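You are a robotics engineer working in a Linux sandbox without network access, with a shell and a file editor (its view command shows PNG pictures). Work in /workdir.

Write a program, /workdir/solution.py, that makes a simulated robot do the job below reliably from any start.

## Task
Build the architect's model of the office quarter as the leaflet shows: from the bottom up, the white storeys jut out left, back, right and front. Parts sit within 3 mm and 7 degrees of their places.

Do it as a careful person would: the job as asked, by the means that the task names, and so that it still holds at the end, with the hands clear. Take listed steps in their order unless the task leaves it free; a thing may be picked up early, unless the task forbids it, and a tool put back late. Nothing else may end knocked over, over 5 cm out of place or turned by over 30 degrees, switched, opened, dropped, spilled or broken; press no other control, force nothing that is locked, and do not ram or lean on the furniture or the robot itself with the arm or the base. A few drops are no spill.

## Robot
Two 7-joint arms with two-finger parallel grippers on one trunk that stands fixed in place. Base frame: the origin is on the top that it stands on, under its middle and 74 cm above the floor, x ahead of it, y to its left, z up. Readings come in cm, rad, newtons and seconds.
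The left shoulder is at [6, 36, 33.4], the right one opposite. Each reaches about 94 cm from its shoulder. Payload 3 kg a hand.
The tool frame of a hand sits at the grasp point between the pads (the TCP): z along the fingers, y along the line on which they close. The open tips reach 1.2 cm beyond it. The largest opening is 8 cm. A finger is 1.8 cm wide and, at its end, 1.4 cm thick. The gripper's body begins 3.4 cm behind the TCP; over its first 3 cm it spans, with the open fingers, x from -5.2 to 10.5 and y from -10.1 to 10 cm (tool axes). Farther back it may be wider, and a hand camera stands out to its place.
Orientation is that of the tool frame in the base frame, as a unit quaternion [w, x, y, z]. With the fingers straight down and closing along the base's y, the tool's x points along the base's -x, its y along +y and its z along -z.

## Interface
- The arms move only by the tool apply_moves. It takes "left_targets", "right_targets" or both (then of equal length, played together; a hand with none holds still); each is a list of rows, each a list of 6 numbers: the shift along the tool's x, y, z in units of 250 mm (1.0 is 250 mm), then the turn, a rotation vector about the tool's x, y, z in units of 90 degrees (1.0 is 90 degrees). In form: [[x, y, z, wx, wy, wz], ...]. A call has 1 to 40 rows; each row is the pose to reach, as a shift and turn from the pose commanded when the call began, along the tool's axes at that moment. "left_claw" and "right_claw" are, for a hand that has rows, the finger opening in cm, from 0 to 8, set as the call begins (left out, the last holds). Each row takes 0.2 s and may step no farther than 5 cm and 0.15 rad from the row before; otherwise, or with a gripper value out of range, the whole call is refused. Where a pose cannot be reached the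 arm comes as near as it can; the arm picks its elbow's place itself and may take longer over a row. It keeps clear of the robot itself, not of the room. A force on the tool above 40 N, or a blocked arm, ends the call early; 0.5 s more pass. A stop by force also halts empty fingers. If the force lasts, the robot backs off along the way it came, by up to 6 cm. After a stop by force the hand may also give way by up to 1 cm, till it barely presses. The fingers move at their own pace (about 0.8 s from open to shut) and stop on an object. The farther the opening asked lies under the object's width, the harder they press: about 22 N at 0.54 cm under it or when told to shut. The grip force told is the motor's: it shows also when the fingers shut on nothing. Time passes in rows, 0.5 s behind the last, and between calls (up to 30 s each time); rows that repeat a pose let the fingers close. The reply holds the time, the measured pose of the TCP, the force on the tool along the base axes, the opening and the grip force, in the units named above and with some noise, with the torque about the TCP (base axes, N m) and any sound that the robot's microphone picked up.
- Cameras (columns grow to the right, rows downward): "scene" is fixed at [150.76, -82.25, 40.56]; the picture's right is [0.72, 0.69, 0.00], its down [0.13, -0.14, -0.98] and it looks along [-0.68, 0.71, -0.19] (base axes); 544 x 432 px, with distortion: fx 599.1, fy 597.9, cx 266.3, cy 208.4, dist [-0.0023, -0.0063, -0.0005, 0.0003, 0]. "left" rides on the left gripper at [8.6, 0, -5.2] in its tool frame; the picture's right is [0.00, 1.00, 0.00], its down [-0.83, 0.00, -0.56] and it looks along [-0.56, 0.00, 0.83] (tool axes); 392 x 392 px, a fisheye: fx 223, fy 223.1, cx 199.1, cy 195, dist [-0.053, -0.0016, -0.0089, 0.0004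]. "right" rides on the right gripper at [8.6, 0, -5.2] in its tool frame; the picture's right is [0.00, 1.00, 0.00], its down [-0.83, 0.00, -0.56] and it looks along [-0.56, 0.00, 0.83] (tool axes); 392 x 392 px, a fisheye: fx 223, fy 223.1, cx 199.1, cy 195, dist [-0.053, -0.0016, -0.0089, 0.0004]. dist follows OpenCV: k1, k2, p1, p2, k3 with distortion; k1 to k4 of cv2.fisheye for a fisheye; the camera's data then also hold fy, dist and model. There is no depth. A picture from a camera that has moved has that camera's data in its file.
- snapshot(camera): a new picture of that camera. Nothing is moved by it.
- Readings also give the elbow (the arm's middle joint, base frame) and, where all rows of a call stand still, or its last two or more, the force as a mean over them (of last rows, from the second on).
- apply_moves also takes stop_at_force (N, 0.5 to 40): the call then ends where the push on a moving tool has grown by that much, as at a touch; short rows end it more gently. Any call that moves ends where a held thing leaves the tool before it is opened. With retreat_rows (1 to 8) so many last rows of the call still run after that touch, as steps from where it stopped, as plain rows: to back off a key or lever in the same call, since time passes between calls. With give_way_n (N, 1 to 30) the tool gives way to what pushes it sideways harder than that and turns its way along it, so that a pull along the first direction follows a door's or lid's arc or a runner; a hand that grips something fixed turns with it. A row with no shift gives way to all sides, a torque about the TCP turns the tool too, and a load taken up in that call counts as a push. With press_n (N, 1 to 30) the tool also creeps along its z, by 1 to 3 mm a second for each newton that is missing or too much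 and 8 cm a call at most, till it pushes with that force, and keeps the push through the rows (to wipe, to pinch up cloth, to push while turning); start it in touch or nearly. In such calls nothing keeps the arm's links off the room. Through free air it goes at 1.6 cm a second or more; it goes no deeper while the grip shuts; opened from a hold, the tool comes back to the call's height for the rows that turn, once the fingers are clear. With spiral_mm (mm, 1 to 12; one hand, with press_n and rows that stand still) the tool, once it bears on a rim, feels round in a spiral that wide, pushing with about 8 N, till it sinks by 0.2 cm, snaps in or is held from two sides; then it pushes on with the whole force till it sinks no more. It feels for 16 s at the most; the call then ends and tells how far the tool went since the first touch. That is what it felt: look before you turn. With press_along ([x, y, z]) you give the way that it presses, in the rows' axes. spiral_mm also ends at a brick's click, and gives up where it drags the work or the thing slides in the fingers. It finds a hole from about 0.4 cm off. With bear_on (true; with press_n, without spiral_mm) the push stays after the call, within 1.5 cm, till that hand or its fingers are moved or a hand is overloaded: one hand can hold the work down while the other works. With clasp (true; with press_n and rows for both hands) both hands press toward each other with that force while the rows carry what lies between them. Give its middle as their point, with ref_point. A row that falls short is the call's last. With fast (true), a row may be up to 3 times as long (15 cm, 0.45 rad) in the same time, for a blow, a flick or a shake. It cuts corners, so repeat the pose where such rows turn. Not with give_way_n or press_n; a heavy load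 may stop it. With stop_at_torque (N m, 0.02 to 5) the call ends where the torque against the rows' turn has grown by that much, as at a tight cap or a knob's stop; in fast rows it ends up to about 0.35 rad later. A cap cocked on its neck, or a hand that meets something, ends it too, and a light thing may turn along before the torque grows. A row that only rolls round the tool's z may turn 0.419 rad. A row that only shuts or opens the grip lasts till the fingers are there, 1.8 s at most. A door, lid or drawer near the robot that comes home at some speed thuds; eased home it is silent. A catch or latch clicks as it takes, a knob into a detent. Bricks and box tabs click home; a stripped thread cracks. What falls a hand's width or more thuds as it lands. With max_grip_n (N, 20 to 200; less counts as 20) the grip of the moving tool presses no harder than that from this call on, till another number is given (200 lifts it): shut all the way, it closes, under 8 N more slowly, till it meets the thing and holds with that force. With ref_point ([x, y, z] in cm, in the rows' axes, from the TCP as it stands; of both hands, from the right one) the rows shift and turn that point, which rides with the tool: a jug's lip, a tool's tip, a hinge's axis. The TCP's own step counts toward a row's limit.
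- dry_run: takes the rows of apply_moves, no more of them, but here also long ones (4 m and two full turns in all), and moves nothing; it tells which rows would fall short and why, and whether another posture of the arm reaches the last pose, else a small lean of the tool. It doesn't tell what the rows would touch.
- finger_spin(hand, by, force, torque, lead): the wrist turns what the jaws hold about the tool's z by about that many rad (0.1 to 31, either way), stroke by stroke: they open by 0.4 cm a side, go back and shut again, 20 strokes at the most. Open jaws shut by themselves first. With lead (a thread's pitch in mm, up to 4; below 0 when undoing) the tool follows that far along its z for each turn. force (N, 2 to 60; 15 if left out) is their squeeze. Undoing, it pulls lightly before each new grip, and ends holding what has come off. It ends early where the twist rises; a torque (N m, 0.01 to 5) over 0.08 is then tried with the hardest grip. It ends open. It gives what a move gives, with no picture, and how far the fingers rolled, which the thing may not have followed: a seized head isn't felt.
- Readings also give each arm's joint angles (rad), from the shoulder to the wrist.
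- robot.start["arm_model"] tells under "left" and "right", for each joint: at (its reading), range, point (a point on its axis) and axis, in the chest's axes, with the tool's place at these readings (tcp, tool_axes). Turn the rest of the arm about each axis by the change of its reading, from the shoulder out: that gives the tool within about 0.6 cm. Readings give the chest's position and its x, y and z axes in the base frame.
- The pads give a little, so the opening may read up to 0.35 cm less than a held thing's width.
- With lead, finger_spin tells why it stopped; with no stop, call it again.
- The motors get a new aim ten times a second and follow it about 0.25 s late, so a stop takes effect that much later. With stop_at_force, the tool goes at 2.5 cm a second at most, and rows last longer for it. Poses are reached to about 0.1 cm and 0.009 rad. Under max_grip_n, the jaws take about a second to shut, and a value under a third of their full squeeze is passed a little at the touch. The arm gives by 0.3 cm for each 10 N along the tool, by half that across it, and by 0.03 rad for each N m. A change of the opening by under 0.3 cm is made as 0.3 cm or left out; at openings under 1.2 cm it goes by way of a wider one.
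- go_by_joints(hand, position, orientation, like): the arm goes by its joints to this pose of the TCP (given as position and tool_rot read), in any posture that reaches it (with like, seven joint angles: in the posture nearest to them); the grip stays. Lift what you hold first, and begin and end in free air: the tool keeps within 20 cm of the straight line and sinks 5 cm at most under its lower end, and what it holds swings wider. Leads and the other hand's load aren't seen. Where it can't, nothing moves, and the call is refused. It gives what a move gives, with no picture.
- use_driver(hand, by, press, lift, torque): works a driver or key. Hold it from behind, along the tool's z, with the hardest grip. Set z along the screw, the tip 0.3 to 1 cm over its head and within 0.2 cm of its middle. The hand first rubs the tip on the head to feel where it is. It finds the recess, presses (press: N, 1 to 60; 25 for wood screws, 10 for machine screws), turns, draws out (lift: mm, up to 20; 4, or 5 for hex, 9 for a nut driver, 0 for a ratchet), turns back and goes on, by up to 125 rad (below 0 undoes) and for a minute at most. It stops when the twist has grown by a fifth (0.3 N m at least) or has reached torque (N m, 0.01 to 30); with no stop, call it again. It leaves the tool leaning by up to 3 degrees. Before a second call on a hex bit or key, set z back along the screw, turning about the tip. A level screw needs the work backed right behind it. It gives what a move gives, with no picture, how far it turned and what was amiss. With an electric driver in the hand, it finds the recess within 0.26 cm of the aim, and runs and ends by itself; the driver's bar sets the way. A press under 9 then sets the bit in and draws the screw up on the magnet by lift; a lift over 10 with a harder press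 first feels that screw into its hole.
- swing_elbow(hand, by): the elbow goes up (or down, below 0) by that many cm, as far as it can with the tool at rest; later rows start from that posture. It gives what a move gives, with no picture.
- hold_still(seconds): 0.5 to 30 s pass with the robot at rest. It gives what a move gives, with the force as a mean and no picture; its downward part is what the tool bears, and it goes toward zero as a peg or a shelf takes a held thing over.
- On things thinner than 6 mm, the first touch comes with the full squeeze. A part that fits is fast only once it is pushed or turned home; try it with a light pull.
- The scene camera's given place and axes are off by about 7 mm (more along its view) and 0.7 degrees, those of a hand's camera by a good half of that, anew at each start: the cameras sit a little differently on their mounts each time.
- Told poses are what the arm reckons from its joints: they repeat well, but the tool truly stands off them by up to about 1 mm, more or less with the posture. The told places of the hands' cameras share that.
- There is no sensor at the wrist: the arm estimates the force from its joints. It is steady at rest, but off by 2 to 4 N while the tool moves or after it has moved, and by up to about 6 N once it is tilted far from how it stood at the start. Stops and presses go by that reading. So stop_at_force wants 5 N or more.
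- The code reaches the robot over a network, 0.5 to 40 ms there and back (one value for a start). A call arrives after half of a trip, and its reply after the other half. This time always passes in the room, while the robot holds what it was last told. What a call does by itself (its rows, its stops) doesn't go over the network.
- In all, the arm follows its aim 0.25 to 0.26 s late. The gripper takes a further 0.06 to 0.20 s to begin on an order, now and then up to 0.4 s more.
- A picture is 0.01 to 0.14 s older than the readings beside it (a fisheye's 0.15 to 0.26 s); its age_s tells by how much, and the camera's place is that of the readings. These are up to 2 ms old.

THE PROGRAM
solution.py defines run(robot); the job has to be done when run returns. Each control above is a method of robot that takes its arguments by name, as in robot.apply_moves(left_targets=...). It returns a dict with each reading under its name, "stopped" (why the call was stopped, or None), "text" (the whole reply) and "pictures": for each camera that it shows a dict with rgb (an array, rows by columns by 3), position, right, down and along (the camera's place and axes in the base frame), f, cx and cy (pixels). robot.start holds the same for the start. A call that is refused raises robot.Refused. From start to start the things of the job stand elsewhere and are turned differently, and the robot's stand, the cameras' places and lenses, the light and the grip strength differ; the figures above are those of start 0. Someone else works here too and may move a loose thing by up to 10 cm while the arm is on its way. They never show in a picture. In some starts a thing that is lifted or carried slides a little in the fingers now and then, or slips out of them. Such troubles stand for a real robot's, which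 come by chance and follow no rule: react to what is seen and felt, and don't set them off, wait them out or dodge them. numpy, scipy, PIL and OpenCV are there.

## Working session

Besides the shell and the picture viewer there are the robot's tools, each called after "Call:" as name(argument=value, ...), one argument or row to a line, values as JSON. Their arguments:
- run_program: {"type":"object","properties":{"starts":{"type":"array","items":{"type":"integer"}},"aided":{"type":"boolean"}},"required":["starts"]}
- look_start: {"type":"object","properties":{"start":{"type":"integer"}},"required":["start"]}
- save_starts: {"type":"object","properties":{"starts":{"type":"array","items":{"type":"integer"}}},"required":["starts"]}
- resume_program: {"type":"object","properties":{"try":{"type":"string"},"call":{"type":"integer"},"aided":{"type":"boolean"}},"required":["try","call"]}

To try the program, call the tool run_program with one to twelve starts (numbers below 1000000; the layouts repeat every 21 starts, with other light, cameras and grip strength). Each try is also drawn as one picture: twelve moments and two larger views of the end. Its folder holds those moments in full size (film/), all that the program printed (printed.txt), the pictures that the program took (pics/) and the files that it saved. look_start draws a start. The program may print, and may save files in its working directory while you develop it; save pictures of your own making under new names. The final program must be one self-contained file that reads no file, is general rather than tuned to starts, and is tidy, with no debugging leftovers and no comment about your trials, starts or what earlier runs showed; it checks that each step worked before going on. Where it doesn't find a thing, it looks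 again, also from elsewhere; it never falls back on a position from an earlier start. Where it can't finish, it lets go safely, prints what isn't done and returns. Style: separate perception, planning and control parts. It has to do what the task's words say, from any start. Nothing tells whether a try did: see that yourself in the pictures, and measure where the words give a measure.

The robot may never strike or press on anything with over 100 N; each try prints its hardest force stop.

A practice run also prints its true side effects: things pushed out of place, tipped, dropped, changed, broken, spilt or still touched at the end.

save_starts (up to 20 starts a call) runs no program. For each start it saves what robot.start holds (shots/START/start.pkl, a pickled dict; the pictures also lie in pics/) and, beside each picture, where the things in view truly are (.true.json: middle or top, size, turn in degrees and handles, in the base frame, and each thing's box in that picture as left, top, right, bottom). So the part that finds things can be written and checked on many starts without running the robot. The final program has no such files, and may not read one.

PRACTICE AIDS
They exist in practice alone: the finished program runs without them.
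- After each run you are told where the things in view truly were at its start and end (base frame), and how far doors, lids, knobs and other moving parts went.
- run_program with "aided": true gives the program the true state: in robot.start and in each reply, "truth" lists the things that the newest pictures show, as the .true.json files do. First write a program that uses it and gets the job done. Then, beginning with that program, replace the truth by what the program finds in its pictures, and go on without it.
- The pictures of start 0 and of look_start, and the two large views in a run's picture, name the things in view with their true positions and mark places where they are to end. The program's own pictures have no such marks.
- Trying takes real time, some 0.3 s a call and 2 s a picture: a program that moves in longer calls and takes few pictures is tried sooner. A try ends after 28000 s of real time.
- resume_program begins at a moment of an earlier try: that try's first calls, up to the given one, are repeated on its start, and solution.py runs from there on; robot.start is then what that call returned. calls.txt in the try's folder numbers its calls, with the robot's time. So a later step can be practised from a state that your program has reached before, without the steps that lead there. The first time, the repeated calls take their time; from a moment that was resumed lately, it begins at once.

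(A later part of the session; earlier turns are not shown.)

```bash
cd /workdir && ls && ls src dev && wc -l src/*
```

```text
dev
layouts.txt
pics
runs
shots
solution.py
src
start0
dev:
base.py
build.sh
core.py
data.py
debug.py
exp1.py
found_008_start0.pkl
found_008_start10.pkl
found_008_start15.pkl
found_008_start16.pkl
found_008_start7.pkl
found_008_start8.pkl
found_009_start0.pkl
found_009_start1.pkl
found_009_start10.pkl
lr.py
sv.py
t_cal.py
t_drift.py
t_find.py
t_lay.py
t_m.py
t_or.py
t_parts.py
t_pl.py
t_plan.py
t_roof.py
t_s10.py
t_show.py
t_state.py
t_x.py
vis.py

src:
1_geometry.py
2_kit.py
3_perception.py
4_planning.py
5_control.py
6_job.py
   192 src/1_geometry.py
   383 src/2_kit.py
   738 src/3_perception.py
   532 src/4_planning.py
   141 src/5_control.py
   466 src/6_job.py
  2452 total
```

```bash
cd /workdir && cat src/1_geometry.py src/2_kit.py
```

```text
"""Builds the architect's model of the office quarter with two arms.

Lengths are in cm, poses are 4x4 matrices in the robot's base frame. The file has six parts:
geometry, the kit (shapes and the leaflet's steps), perception, planning, control and the job.
"""
import contextlib
import itertools
from collections import namedtuple
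from functools import cached_property, lru_cache

import cv2
import numpy as np
from scipy.spatial import ConvexHull
from scipy.spatial.distance import cdist
from scipy.spatial.transform import Rotation

# ======================================================================================
# Geometry
# ======================================================================================

EX, EY, EZ = np.eye(3)


def unit(v):
    v = np.asarray(v, float)
    return v / (np.linalg.norm(v, axis=-1, keepdims=True) + 1e-12)


def turn(axis, degrees):
    return Rotation.from_rotvec(unit(axis) * np.radians(degrees)).as_matrix()


def pose(position=(0, 0, 0), rotation=np.eye(3)):
    result = np.eye(4)
    result[:3, :3], result[:3, 3] = rotation, position
    return result


def inverse(frame):
    return pose(-frame[:3, :3].T @ frame[:3, 3], frame[:3, :3].T)


def transform(frame, points):
    return np.asarray(points, float) @ frame[:3, :3].T + frame[:3, 3]


def shifted(frame, shift):
    return pose(frame[:3, 3] + shift, frame[:3, :3])


def raised(frame, height):
    return shifted(frame, EZ * height)


def backed(tool, distance):
    """The tool's pose drawn back along its fingers."""
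    return shifted(tool, -distance * tool[:3, 2])


def twisted(frame, twist, centre):
    """The frame shifted by twist[:3] and turned about centre by the rotation vector twist[3:]."""
    rotation = Rotation.from_rotvec(twist[3:]).as_matrix()
    return pose(centre + twist[:3] + rotation @ (frame[:3, 3] - centre), rotation @ frame[:3, :3])


def twist_between(start, end, point=(0, 0, 0)):
    """Shift of a point that rides with the frame, and the frame's rotation vector."""
    spin = Rotation.from_matrix(end[:3, :3] @ start[:3, :3].T).as_rotvec()
    return np.r_[transform(end, point) - transform(start, point), spin]


def degrees_between(a, b):
    return np.degrees(np.arccos(np.clip(np.sum(unit(a) * unit(b), axis=-1), -1, 1)))


def rotation_onto(a, b):
    """The smallest rotation that takes direction a to direction b."""
    axis = np.cross(a, b)
    if np.linalg.norm(axis) < 1e-9:
        axis = np.cross(a, EX if abs(a[0]) < 0.9 else EY)
    return turn(axis, degrees_between(a, b))


def heading(direction):
    return np.degrees(np.arctan2(direction[..., 1], direction[..., 0]))


def wrapped_degrees(angle):
    return (angle + 180) % 360 - 180


def yaws(step, start=0.0, end=360.0):
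    return np.array([turn(EZ, yaw) for yaw in np.arange(start, end, step)])


def grid(middle, reach, step):
    """Points on a level square, or rectangle, about a middle."""
    xs, ys = (np.arange(-int(half / step + 0.5), int(half / step + 0.5) + 1) * step for half in np.broadcast_to(reach, 2))
    return np.array([(x, y, 0) for x in xs for y in ys]) + middle


def block_of_points(middle, reach, top):
    """Points that fill the space over a level square, or rectangle, up to a height."""
    return np.vstack([grid((*middle[:2], z), reach, 0.75) for z in np.arange(0.9, top, 0.9)])


class Solid:
    """A convex body, as the half spaces normals . p + offsets <= 0."""

    def __init__(self, corners, planes=None):
        self.corners = np.asarray(corners, float)
        if planes is None:
            planes = np.unique(ConvexHull(self.corners).equations.round(5), axis=0)
        self.normals, self.offsets = planes[:, :3], planes[:, 3]
        self.centre = (self.corners.min(0) + self.corners.max(0)) / 2
        self.radius = np.linalg.norm(self.corners - self.centre, axis=1).max()

    @classmethod
    def box(cls, low, high):
        planes = np.c_[np.r_[np.eye(3), -np.eye(3)], np.r_[-np.asarray(high, float), low]]
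        return cls(list(itertools.product(*zip(low, high))), planes)

    @classmethod
    def lathe(cls, profile, sides=16):
        angles = np.arange(sides) * 2 * np.pi / sides
        return cls([(r * np.cos(a), r * np.sin(a), z) for r, z in profile for a in angles])

    def placed(self, frame):
        normals = self.normals @ frame[:3, :3].T
        return Solid(transform(frame, self.corners), np.c_[normals, self.offsets - normals @ frame[:3, 3]])

    def distance(self, points):
        """A lower bound of each point's distance from the body, negative inside."""
        return (points @ self.normals.T + self.offsets).max(-1)

    def hides(self, eye, points, shrink=0.04):
        """Which of the points the body hides from the eye."""
        rays = points - eye
        along = np.clip(rays @ (self.centre - eye) / np.sum(rays * rays, 1), 0, 1)
        hidden = np.linalg.norm(eye + along[:, None] * rays - self.centre, axis=1) < self.radius
        if hidden.any():
            rate = rays[hidden] @ self.normals.T
            rate[np.abs(rate) < 1e-9] = 1e-9
            crossing = -(self.normals @ eye + self.offsets + shrink) / rate
            enter = np.where(rate < 0, crossing, 0).max(1).clip(0)
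            leave = np.where(rate > 0, crossing, 1).min(1).clip(None, 1)
            hidden[hidden] = enter < leave
        return hidden

    def skin(self, spacing):
        """Points along the edges of the body and across its faces."""
        edges = {tuple(sorted(pair)) for face in ConvexHull(self.corners).simplices for pair in itertools.combinations(face, 2)}
        return np.vstack([np.linspace(start, end, 2 + int(np.linalg.norm(end - start) / spacing))
                          for start, end in self.corners[sorted(edges)]])


class Body:
    """Some solids, with points on their skin."""

    def __init__(self, solids, skin=np.zeros((0, 3))):
        self.solids, self.skin = solids, skin
        self.centres = np.array([solid.centre for solid in solids]).reshape(-1, 3)
        self.radii = np.array([solid.radius for solid in solids])

    @classmethod
    def wrapped(cls, solids, spacing):
        return cls(solids, np.unique(np.vstack([solid.skin(spacing) for solid in solids]).round(2), axis=0))

    @classmethod
    def joined(cls, bodies):
        return cls([solid for body in bodies for solid in body.solids], np.vstack([body.skin for body in bodies]))

    def placed(self, frame):
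        return Body([solid.placed(frame) for solid in self.solids], transform(frame, self.skin))

    def distances(self, points, most=2.0):
        """Each point's distance from the solids, negative inside of them, up to a most."""
        result = np.full(len(points), most)
        near = cdist(self.centres, points) < self.radii[:, None] + most
        for index in np.flatnonzero(near.any(1)):
            result[near[index]] = np.minimum(result[near[index]], self.solids[index].distance(points[near[index]]))
        return result

    def gap(self, other, frame):
        """The distance to another body that stands at a frame."""
        return min(self.distances(transform(frame, other.skin)).min(initial=2.0),
                   other.distances(transform(inverse(frame), self.skin)).min(initial=2.0))


TABLE = Body([Solid.box((-200, -200, -20), (200, 200, 0))])


# ======================================================================================
# The kit: shapes of the parts and the leaflet's steps
# ======================================================================================

# Paints as (brightness, warmth, greenness) against the plinth's grey, see colour_tones().
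PAINTS = {
    "grey": (0.0, 0.0, 0.0), "river": (-0.29, -0.31, 0.07), "lawn": (-0.31, 0.09, 0.275),
    "plot": (-0.26, -0.02, 0.0), "clay": (-0.29, 0.175, -0.05), "sand": (-0.2, 0.06, 0.03),
    "hole": (-1.8, 0.1, 0.0), "walnut": (-1.2, 0.2, -0.02), "board": (-0.35, 0.15, 0.026),
    "rack": (-0.7, 0.25, 0.02), "paper": (-0.25, 0.075, 0.0), "white": (-0.1, -0.01, 0.0),
    "glass": (-1.0, -0.13, 0.02), "slate": (-1.05, -0.055, -0.034), "lit": (-0.8, 0.3, 0.1),
    "orange": (-0.9, 0.45, -0.11), "pane": (-0.6, 0.1, 0.0), "navy": (-0.95, -0.35, -0.09),
    "cream": (-0.35, 0.085, 0.046), "teal": (-0.8, -0.28, 0.31), "red": (-1.1, 0.46, -0.4),
    "green": (-0.85, 0.07, 0.39), "leaf": (-0.95, 0.04, 0.51), "yellow": (-0.65, 0.49, 0.33),
    "bark": (-1.0, 0.25, 0.0), "steel": (-0.4, 0.0, -0.01),
    "mirror": (-0.5, 0.05, 0.005), "plan": (-0.8, 0.08, 0.06), "cell": (-1.1, -0.48, -0.11), "wire": (-0.35, -0.18, -0.04),
}
PAINT_INDEX = {name: index for index, name in enumerate(PAINTS)}
UNKNOWN_PAINT = -1

# A place to pinch a part. For a round part closing is None: any direction across its axis.
# The pads' middles may stay short of the point by each of the setbacks.
Grip = namedtuple("Grip", "point closing width cost setbacks")


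class Shape:
    """A rigid thing: convex solids, edges and outlines to look for, painted spots and grips.

    Each edge sample holds, for the two faces that meet there, the normal, the paint and a vector
    across the face to its next feature.
    """

    def __init__(self, name, symmetry=1, spacing=0.4):
        self.name, self.symmetry, self.spacing = name, symmetry, spacing
        self.solids, self.outlines, self.grips, self.skin_rows = [], [], [], []
        self.edge_rows, self.spot_rows = [], []

    @property
    def is_round(self):
        return self.symmetry == 0

    @property
    def is_peg(self):
        return self.is_round and bool(np.ptp(self.corners[:, 2]) > np.ptp(self.corners[:, 0]))

    def along(self, start, end, margin=0.25):
        length = np.linalg.norm(np.subtract(end, start))
        count = max(1, int(round((length - 2 * margin) / self.spacing)))
        steps = (margin + (np.arange(count) + 0.5) / count * (length - 2 * margin)) / length
        return np.asarray(start) + steps[:, None] * np.subtract(end, start)

    def add_edge(self, points, tangent, normals, across, paints, weight=1.0):
        paints = [PAINT_INDEX[paint] for paint in paints]
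        self.edge_rows += [(point, tangent, normals, across, paints, weight) for point in points]

    def add_spots(self, points, normal, paint):
        self.spot_rows += [(point, normal, PAINT_INDEX[paint]) for point in points]

    def add_box(self, low, high, paint, glazed=0.0, spots=True):
        """A box. Up to the height that is glazed, only a narrow rim of its sides has the paint."""
        low, high = np.array(low, float), np.array(high, float)
        self.solids.append(Solid.box(low, high))
        size, axes = high - low, np.eye(3)
        for (a, b), side_a, side_b in itertools.product([(0, 1), (0, 2), (1, 2)], (-1, 1), (-1, 1)):
            run = 3 - a - b
            start = low.copy()
            start[a], start[b] = (low, high)[side_a > 0][a], (low, high)[side_b > 0][b]
            for point in self.along(start, start + axes[run] * size[run], min(0.25, size[run] / 4)):
                rim = 0.28 if glazed and point[2] <= glazed else np.inf
                across = [-side_b * axes[b] * min(rim, size[b]), -side_a * axes[a] * min(rim if b < 2 else np.inf, size[a])]
                self.add_edge([point], axes[run], [side_a * axes[a], side_b * axes[b]], across, [paint, paint])
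        for axis, side in itertools.product(range(3 if spots else 0), (-1, 1)):
            shares = [(np.arange(n) + 0.5) / n for n in np.clip(np.round(size / 1.1), 1, 6)]
            shares[axis] = [float(side > 0)]
            points = low + size * list(itertools.product(*shares))
            self.add_spots(points[(axis == 2) | (points[:, 2] > glazed)], side * axes[axis], paint)

    def add_round(self, profile, paint, weight=1.0, sides=32):
        """A convex body of revolution about z, from (radius, height) pairs."""
        self.solids.append(Solid.lathe(profile))
        self.outlines.append((Solid.lathe(profile, sides).corners, PAINT_INDEX[paint], weight))
        closed = [(0, profile[0][1])] + list(profile) + [(0, profile[-1][1])]
        for (r0, z0), (r1, z1) in zip(closed, closed[1:]):
            self.skin_rows += [(r0, 0, z) for z in np.arange(z0, z1, 0.5)]
            radius = (r0 + r1) / 2 if z0 != z1 else 0.7 * max(r0, r1)
            count = int(round(2 * np.pi * radius * np.hypot(r1 - r0, z1 - z0) / 0.35))
            for angle in np.arange(min(count, 20)) * 2 * np.pi / max(1, min(count, 20)):
                out = np.array([np.cos(angle), np.sin(angle), 0])
                self.add_spots([out * radius + EZ * (z0 + z1) / 2], unit(out * (z1 - z0) + EZ * (r0 - r1)), paint)

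    def ring(self, centre, radius):
        count = max(8, int(round(2 * np.pi * radius / self.spacing)))
        for angle in np.arange(count) * 2 * np.pi / count:
            out = np.array([np.cos(angle), np.sin(angle), 0])
            yield np.asarray(centre) + radius * out, out, np.cross(EZ, out)

    def add_rim(self, radius, height, top, side):
        """The sharp edge between a round body's top and its side."""
        for point, out, tangent in self.ring((0, 0, height), radius):
            self.add_edge([point], tangent, [EZ, out], [-0.6 * radius * out, -0.6 * EZ], [top, side], 0.7)

    def add_disc(self, centre, radius, paint, ground, normal=EZ):
        for point, out, tangent in self.ring(centre, radius):
            self.add_edge([point], tangent, [normal, normal], [-2 * radius * out, out], [paint, ground])

    def add_panel(self, centre, half_a, half_b, paint, ground, ends=True):
        """A painted rectangle that faces along half_a x half_b."""
        centre, half_a, half_b = (np.array(v, float) for v in (centre, half_a, half_b))
        normal = unit(np.cross(half_a, half_b))
        for run, out in [(half_a, half_b), (half_a, -half_b), (half_b, half_a), (half_b, -half_a)][:4 if ends else 2]:
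            points = self.along(centre + out - run, centre + out + run, min(0.25, np.linalg.norm(run) / 2))
            self.add_edge(points, unit(run), [normal, normal], [-2 * out, unit(out)], [paint, ground])

    def add_windows(self, middle, half, height, rows, paint, wall):
        """Rows of windows round the four sides of a box, up to a height."""
        pitch = (height - 0.16) / rows
        for row, out in itertools.product(range(rows), (EX, EY, -EX, -EY)):
            centre = middle + out * (*half, 0) + EZ * (0.08 + (row + 0.475) * pitch)
            self.add_panel(centre, np.cross(EZ, out) * (half[0] - 0.19, half[1] - 0.19, 0), EZ * 0.285 * pitch, paint, wall)

    def add_stud(self, centre, half, paint, weight=0.5):
        """A chamfered stud; half is its radius, or its half length and half width."""
        layers = [(0, 0), (0, STUD_HEIGHT - 0.18), (0.18, STUD_HEIGHT)]
        if np.isscalar(half):
            corners = Solid.lathe([(half - inset, z) for inset, z in layers]).corners
        else:
            corners = np.array([(sx * (half[0] - inset), sy * (half[1] - inset), z)
                                for inset, z in layers for sx in (-1, 1) for sy in (-1, 1)])
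        self.solids.append(Solid(corners + centre))
        self.outlines.append((corners + centre, PAINT_INDEX[paint], weight))

    def add_socket(self, half, paint):
        if np.isscalar(half):
            self.add_disc((0, 0, 0), half, paint, paint, -EZ)
        else:
            self.add_panel((0, 0, 0), EY * half[1], EX * half[0], paint, paint)

    def buried(self, points, depth):
        return np.any([solid.distance(points) < -depth for solid in self.solids], axis=0)

    def finish(self, main_paint=None):
        """Packs the samples into arrays, without those at the joints between solids."""
        columns = [np.array(column) for column in zip(*self.edge_rows)] or \
            [np.zeros((0,) + size, kind) for size, kind in
             [((3,), float), ((3,), float), ((2, 3), float), ((2, 3), float), ((2,), int), ((), float)]]
        points, _, normals, across = columns[:4]
        joint = np.zeros(len(points), bool)
        for face in range(2):
            joint |= self.buried(points + 0.05 * normals[:, face] + 0.05 * unit(across[:, face]), 0.01)
        self.edge_points, self.edge_tangents, self.edge_normals, self.edge_across, self.edge_paints, \
            self.edge_weights = (column[~joint] for column in columns)
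        points, normals, paints = (np.array(column) for column in zip(*self.spot_rows))
        free = ~self.buried(points + 0.05 * normals, 0.0)
        self.spot_points, self.spot_normals, self.spot_paints = points[free], normals[free], paints[free]
        self.corners = np.vstack([solid.corners for solid in self.solids])
        self.centre = (self.corners.min(0) + self.corners.max(0)) / 2
        self.radius = np.linalg.norm(self.corners - self.centre, axis=1).max()
        self.anchor = self.solids[0].centre
        self.main_paint = PAINT_INDEX.get(main_paint, np.bincount(self.spot_paints).argmax())
        self.skin = np.vstack([self.corners, self.edge_points[::2], *self.skin_rows])
        return self

    @cached_property
    def body(self):
        return Body(self.solids, self.skin)

    @cached_property
    def symmetries(self):
        """The turns about its own z that leave the shape as it is."""
        return np.array([pose(rotation=rotation) for rotation in yaws(360 / (self.symmetry or 24))])


STUD_HEIGHT = 0.7
STUD, LONG_STUD = (0.75, 0.75), (2.5, 0.75)
BOARD_TOP, RACK_TOP, PLINTH_TOP = 0.9, 2.4, 1.8
TOWER_SITE, WING_SITE, HALL_SITE, BRIDGE_SITE = (-6.0, 3.5), (6.8, 6.0), (7.8, -5.5), (0.0, -5.0)
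TREE_SITES = [(7.0, 0.4), (-10.0, -7.4), (-10.0, -3.4), (-5.8, -7.4)]
PEG_RADIUS, HOLE_RADIUS = 0.27, 0.3
PEG_TIP = [(0.14, 0), (0.23, 0.14), (PEG_RADIUS, 0.35)]
TREE_DEPTH, BRIDGE_DEPTH, SPIRE_DEPTH = 1.1, 1.1, 0.9
LEAFLET_LEAN, LEAFLET_FOOT = turn(EX, -30), 0.68


def make_block(name, size, paint, symmetry, stud=STUD, socket=STUD, windows=None, jut=0.0):
    """A block with its socket at the origin; it juts out along x by so much more than the other way.

    Its windows are given as the height that they fill, the number of rows and their paint.
    """
    shape = Shape(name, symmetry)
    half = np.array(size[:2]) / 2
    low, high = (jut / 2 - half[0], -half[1], 0), (jut / 2 + half[0], half[1], size[2])
    shape.add_box(low, high, paint, glazed=windows[0] if windows else 0)
    if windows:
        shape.add_windows((jut / 2, 0, 0), half, *windows, paint)
    shape.add_socket(np.add(socket, 0.07), paint)
    if stud:
        shape.add_stud((0, 0, size[2]), stud, paint)
    for axis, closing in enumerate(np.eye(3)):
        offsets = [[0] if other in (axis, 2) else [step for step in (0, -1.2, 1.2, -2.4, 2.4) if abs(step) < half[other] - 0.4]
                   for other in range(3)]
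        shape.grips += [Grip(shape.solids[0].centre + offset, closing, size[axis], 0.4 * np.linalg.norm(offset) + (axis == 2), (0, 0.4, 0.8))
                        for offset in itertools.product(*offsets) if size[axis] < 7]
    return shape


def make_storey():
    return make_block("storey", (7.6, 5, 2.4), "white", 1, windows=(2.4, 2, "glass"), jut=2.6).finish()


def make_lobby():
    return make_block("lobby block", (5.6, 5.6, 2.2), "slate", 4, windows=(2.2, 1, "lit")).finish()


def make_garden():
    return make_block("roof garden", (5, 5, 1.6), "green", 4).finish()


def make_top():
    shape = make_block("tower top", (3.4, 3.4, 2.4), "yellow", 4, stud=None, windows=(1.2, 1, "glass"))
    shape.add_disc((0, 0, 2.4), HOLE_RADIUS, "hole", "yellow")
    return shape.finish()


def make_wing():
    return make_block("wing floor", (9, 4.4, 2), "orange", 2, LONG_STUD, LONG_STUD, (2, 2, "pane")).finish()


def make_roof():
    shape = make_block("solar roof", (9, 4.4, 1.5), "navy", 2, None, LONG_STUD)
    shape.spot_rows = [(point, normal, paint) for point, normal, paint in shape.spot_rows if normal[2] < 1]
    shape.add_panel((0, 0, 1.5), EX * 4.0, EY * 0.17, "wire", "cell", ends=False)
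    shape.add_spots([(1.04 * (cell - 3.5), y, 1.5) for cell in range(8) for y in (-0.9, 0.9)], EZ, "cell")
    shape.add_spots([(1.04 * line, 0, 1.5) for line in range(-3, 4)], EZ, "wire")
    return shape.finish("navy")


def make_hall():
    shape = Shape("round hall", 0)
    shape.add_round([(2.5, 0), (2.5, 2.2)], "cream")
    shape.add_rim(2.5, 2.2, "cream", "cream")
    shape.add_stud((0, 0, 2.2), 0.75, "cream")
    shape.add_socket(0.82, "cream")
    shape.grips = [Grip((0, 0, 1.1), None, 5.0, 0, (0, 0.4, 0.8))]
    return shape.finish()


def make_dome():
    shape = Shape("dome", 0)
    shape.add_round([(2.5, 0), (2.5, 0.9), (2.45, 1.35), (2.28, 1.85), (1.94, 2.32), (1.44, 2.68), (0.78, 2.92),
                     (0.05, 3.0)], "teal")
    shape.add_socket(0.82, "teal")
    shape.grips = [Grip((0, 0, 0.75), None, 5.0, 0, (0, 0.4, 0.6))]
    return shape.finish()


def make_bridge():
    shape = Shape("footbridge", 2, 0.3)
    shape.add_box((-3.6, -1, 2.0), (3.6, 1, 2.8), "red")
    for side in (-1, 1):
        shape.add_box((side * 2.6 - 0.6, -1, 0.15), (side * 2.6 + 0.6, 1, 2.0), "red")
        shape.solids.append(Solid.box((side * 2.6 - 0.45, -0.85, 0), (side * 2.6 + 0.45, 0.85, 0.15)))
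        shape.add_box((-3.6, side * 0.9 - 0.1, 2.8), (3.6, side * 0.9 + 0.1, 3.3), "red")
        shape.grips += [Grip((side * 1.3, 0, 2.5), EY, 2.0, 0.6, (0, 0.4)), Grip((side * 2.6, 0, 2.3), EY, 2.0, 1.2, (0, 0.4)),
                        Grip((side * 2.6, 0, 1.65), EZ, 3.3, 2.0, (0, 0.2)), Grip((side * 0.7, 0, 2.65), EZ, 1.3, 2.0, (0, 0.2))]
    shape.grips += [Grip((0, 0, 2.5), EY, 2.0, 0, (0, 0.4)), Grip((0, 0, 2.5), EX, 7.2, 2.0, (0, 0.2, 0.4))]
    return shape.finish()


def make_tree():
    shape = Shape("tree", 0, 0.25)
    shape.add_round([(0.5, 2.2), (1.0, 2.55), (1.15, 3.2), (1.15, 3.7), (1.02, 4.3), (0.65, 4.8), (0.05, 5.0)], "leaf")
    shape.add_round(PEG_TIP + [(PEG_RADIUS, 2.2)], "bark")
    shape.grips = [Grip((0, 0, 3.45), None, 2.3, 0, (0, 0.4)), Grip((0, 0, 0.95), None, 0.54, 1.0, (0, 0.45)),
                   Grip((0, 0, 0.5), None, 0.54, 2.0, (0, 0.45)), Grip((0, 0, 2.5), EZ, 5.0, 5.0, (0, 0.45))]
    return shape.finish()


def make_spire():
    shape = Shape("spire", 0, 0.25)
    shape.add_round([(0.7, 0.9), (0.7, 2.3)], "mirror")
    shape.add_round(PEG_TIP + [(PEG_RADIUS, 0.9)], "mirror")
    shape.add_round([(PEG_RADIUS, 2.3), (0.16, 5.6)], "mirror")
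    shape.add_rim(0.7, 2.3, "steel", "mirror")
    shape.add_spots([point for point, _, _ in shape.ring((0, 0, 2.3), 0.48)], EZ, "steel")
    shape.grips = [Grip((0, 0, 1.8), None, 1.4, 0, (0, 0.45)), Grip((0, 0, 2.1), None, 1.4, 0.7, (0, 0.45)),
                   Grip((0, 0, 3.4), None, 0.47, 1.5, (0, 0.45)), Grip((0, 0, -0.2), None, 0.54, 2.0, (0, 0.45)),
                   Grip((0, 0, 2.8), EZ, 5.6, 6.0, (0, 0.45))]
    return shape.finish("steel")


def make_plinth():
    shape = Shape("plinth", 1, 0.7)
    shape.solids.append(Solid.box((-12, -9.5, 0), (12, 9.5, PLINTH_TOP)))

    def paint(x, y, half_x, half_y, name, ground="grey", ends=True):
        shape.add_panel((x, y, PLINTH_TOP), EY * half_y, -EX * half_x, name, ground, ends)
        spots = [(x + a * half_x, y + b * half_y, PLINTH_TOP) for a in (-0.7, 0.7) for b in (-0.7, -0.2, 0.2, 0.7)]
        shape.add_spots(spots, EZ, name)

    shape.add_panel((0, 0, PLINTH_TOP), EX * 11.85, EY * 9.35, "grey", "walnut")
    paint(0, 0, 1.2, 9.35, "river", ends=False)
    paint(*TOWER_SITE, 3.0, 3.0, "plot")
    paint(*WING_SITE, 4.6, 2.3, "clay")
    paint(6.75, 0.4, 4.75, 1.8, "lawn")
    paint(-7.75, -5.4, 3.75, 3.6, "lawn")
    for side in (-1, 1):
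        shape.add_panel((2.6 * side, BRIDGE_SITE[1], PLINTH_TOP), EX * 0.65, EY * 1.05, "hole", "grey")
    shape.add_disc((*HALL_SITE, PLINTH_TOP), 2.6, "sand", "grey")
    for site in TREE_SITES:
        shape.add_disc((*site, PLINTH_TOP), HOLE_RADIUS, "hole", "lawn")
    shape.add_spots([(x, y, PLINTH_TOP) for x, y in [(-10.5, 8), (-6, 8), (-2, 8), (-10.5, 3), (-2, 3), (-10.5, -0.5),
                                                     (-2.5, -1), (-2.5, -8), (3, -8), (3.5, -2.5), (11, -8.5)]], EZ, "grey")
    for site, half in [(TOWER_SITE, STUD), (WING_SITE, LONG_STUD), (HALL_SITE, 0.75)]:
        shape.add_stud((*site, PLINTH_TOP), half, "plot", 0.2)
    return shape.finish()


def make_board():
    """The board that the kit lies on, with the rack for the trees and the spire. A slot stands for its holes."""
    shape = Shape("board", 1, 1.2)
    shape.add_box((-36.55, -15.95, 0), (36.75, 15.95, BOARD_TOP), "board")
    shape.spacing = 0.6
    shape.add_box((-12.05, -13.2, BOARD_TOP), (12.95, -10.8, RACK_TOP), "rack")
    shape.finish()
    shape.solids[1:] = [Solid.box((-12.05, y - half, 0), (12.95, y + half, top)) for y, half, top in
                        [(-12.8, 0.4, RACK_TOP), (-12, 0.4, RACK_TOP - TREE_DEPTH), (-11.2, 0.4, RACK_TOP)]]
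    return shape


def make_leaflet():
    """The leaflet on its stand, with its origin in the middle of its lower edge and z up its page."""
    shape = Shape("leaflet", 1, 1.2)
    shape.add_box((-21, 0, 0), (21, 0.4, 29.7), "paper", spots=False)
    shape.add_spots([(x, 0, z) for x in np.linspace(-20, 20, 9) for z in (0.6, 1.2)], -EY, "paper")
    shape.add_spots([(x, 0, z) for x in (-20.3, 20.3) for z in np.linspace(3, 24, 8)], -EY, "paper")
    shape.add_panel((12.08, 0, 4.45), EX * 4.38, EZ * 3.45, "plan", "paper")
    for x, z, paint in [(14, 6.6, "navy"), (15.3, 6.6, "navy"), (14.9, 2.4, "teal"), (8.5, 2.4, "green"), (9.8, 2.8, "green")]:
        shape.add_spots([(x, 0, z)] * 2, -EY, paint)
    shape.finish()
    shape.anchor = np.zeros(3)
    page = shape.corners @ LEAFLET_LEAN.T
    shape.solids = [Solid(np.r_[page, page * (1, 1, 0) - EZ * LEAFLET_FOOT] @ LEAFLET_LEAN)]
    return shape


BOARD, LEAFLET = make_board(), make_leaflet()
PLINTH, WING, ROOF, HALL, DOME = make_plinth(), make_wing(), make_roof(), make_hall(), make_dome()
BRIDGE, TREE, LOBBY, STOREY = make_bridge(), make_tree(), make_lobby(), make_storey()
GARDEN, TOP, SPIRE = make_garden(), make_top(), make_spire()

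# A step of the leaflet: the part's place in the plinth's frame (x to the right, y to the back),
# the index of the step whose part carries it, and how far it sinks over a stud or into a hole.
Step = namedtuple("Step", "name shape place carrier depth")


def leaflet_steps():
    steps = []

    def stack(site, layers):
        height, carrier = PLINTH_TOP, None
        for name, shape, yaw in layers:
            depth = {TREE: TREE_DEPTH, BRIDGE: BRIDGE_DEPTH, SPIRE: SPIRE_DEPTH}.get(shape)
            steps.append(Step(name, shape, pose((*site, height - (depth or 0)), turn(EZ, yaw)), carrier, depth or STUD_HEIGHT))
            height, carrier = height + shape.solids[0].corners[:, 2].max(), len(steps) - 1

    stack(WING_SITE, [("lower wing floor", WING, 0), ("upper wing floor", WING, 0), ("solar roof", ROOF, 0)])
    stack(HALL_SITE, [("round hall", HALL, 0), ("dome", DOME, 0)])
    stack(BRIDGE_SITE, [("footbridge", BRIDGE, 0)])
    for number, site in enumerate(TREE_SITES, 1):
        stack(site, [(f"tree {number}", TREE, 0)])
    stack(TOWER_SITE, [("lobby block", LOBBY, 0), ("storey jutting left", STOREY, 180), ("storey jutting back", STOREY, 90),
                       ("storey jutting right", STOREY, 0), ("storey jutting front", STOREY, -90),
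                       ("roof garden", GARDEN, 0), ("tower top", TOP, 0), ("spire", SPIRE, 0)])
    return steps


STEPS = leaflet_steps()

# The parts by kind, from the plainest to tell apart to the hardest.
KIT = {shape: sum(step.shape is shape for step in STEPS)
       for shape in (WING, ROOF, DOME, BRIDGE, TOP, GARDEN, TREE, LOBBY, HALL, STOREY, SPIRE)}
```

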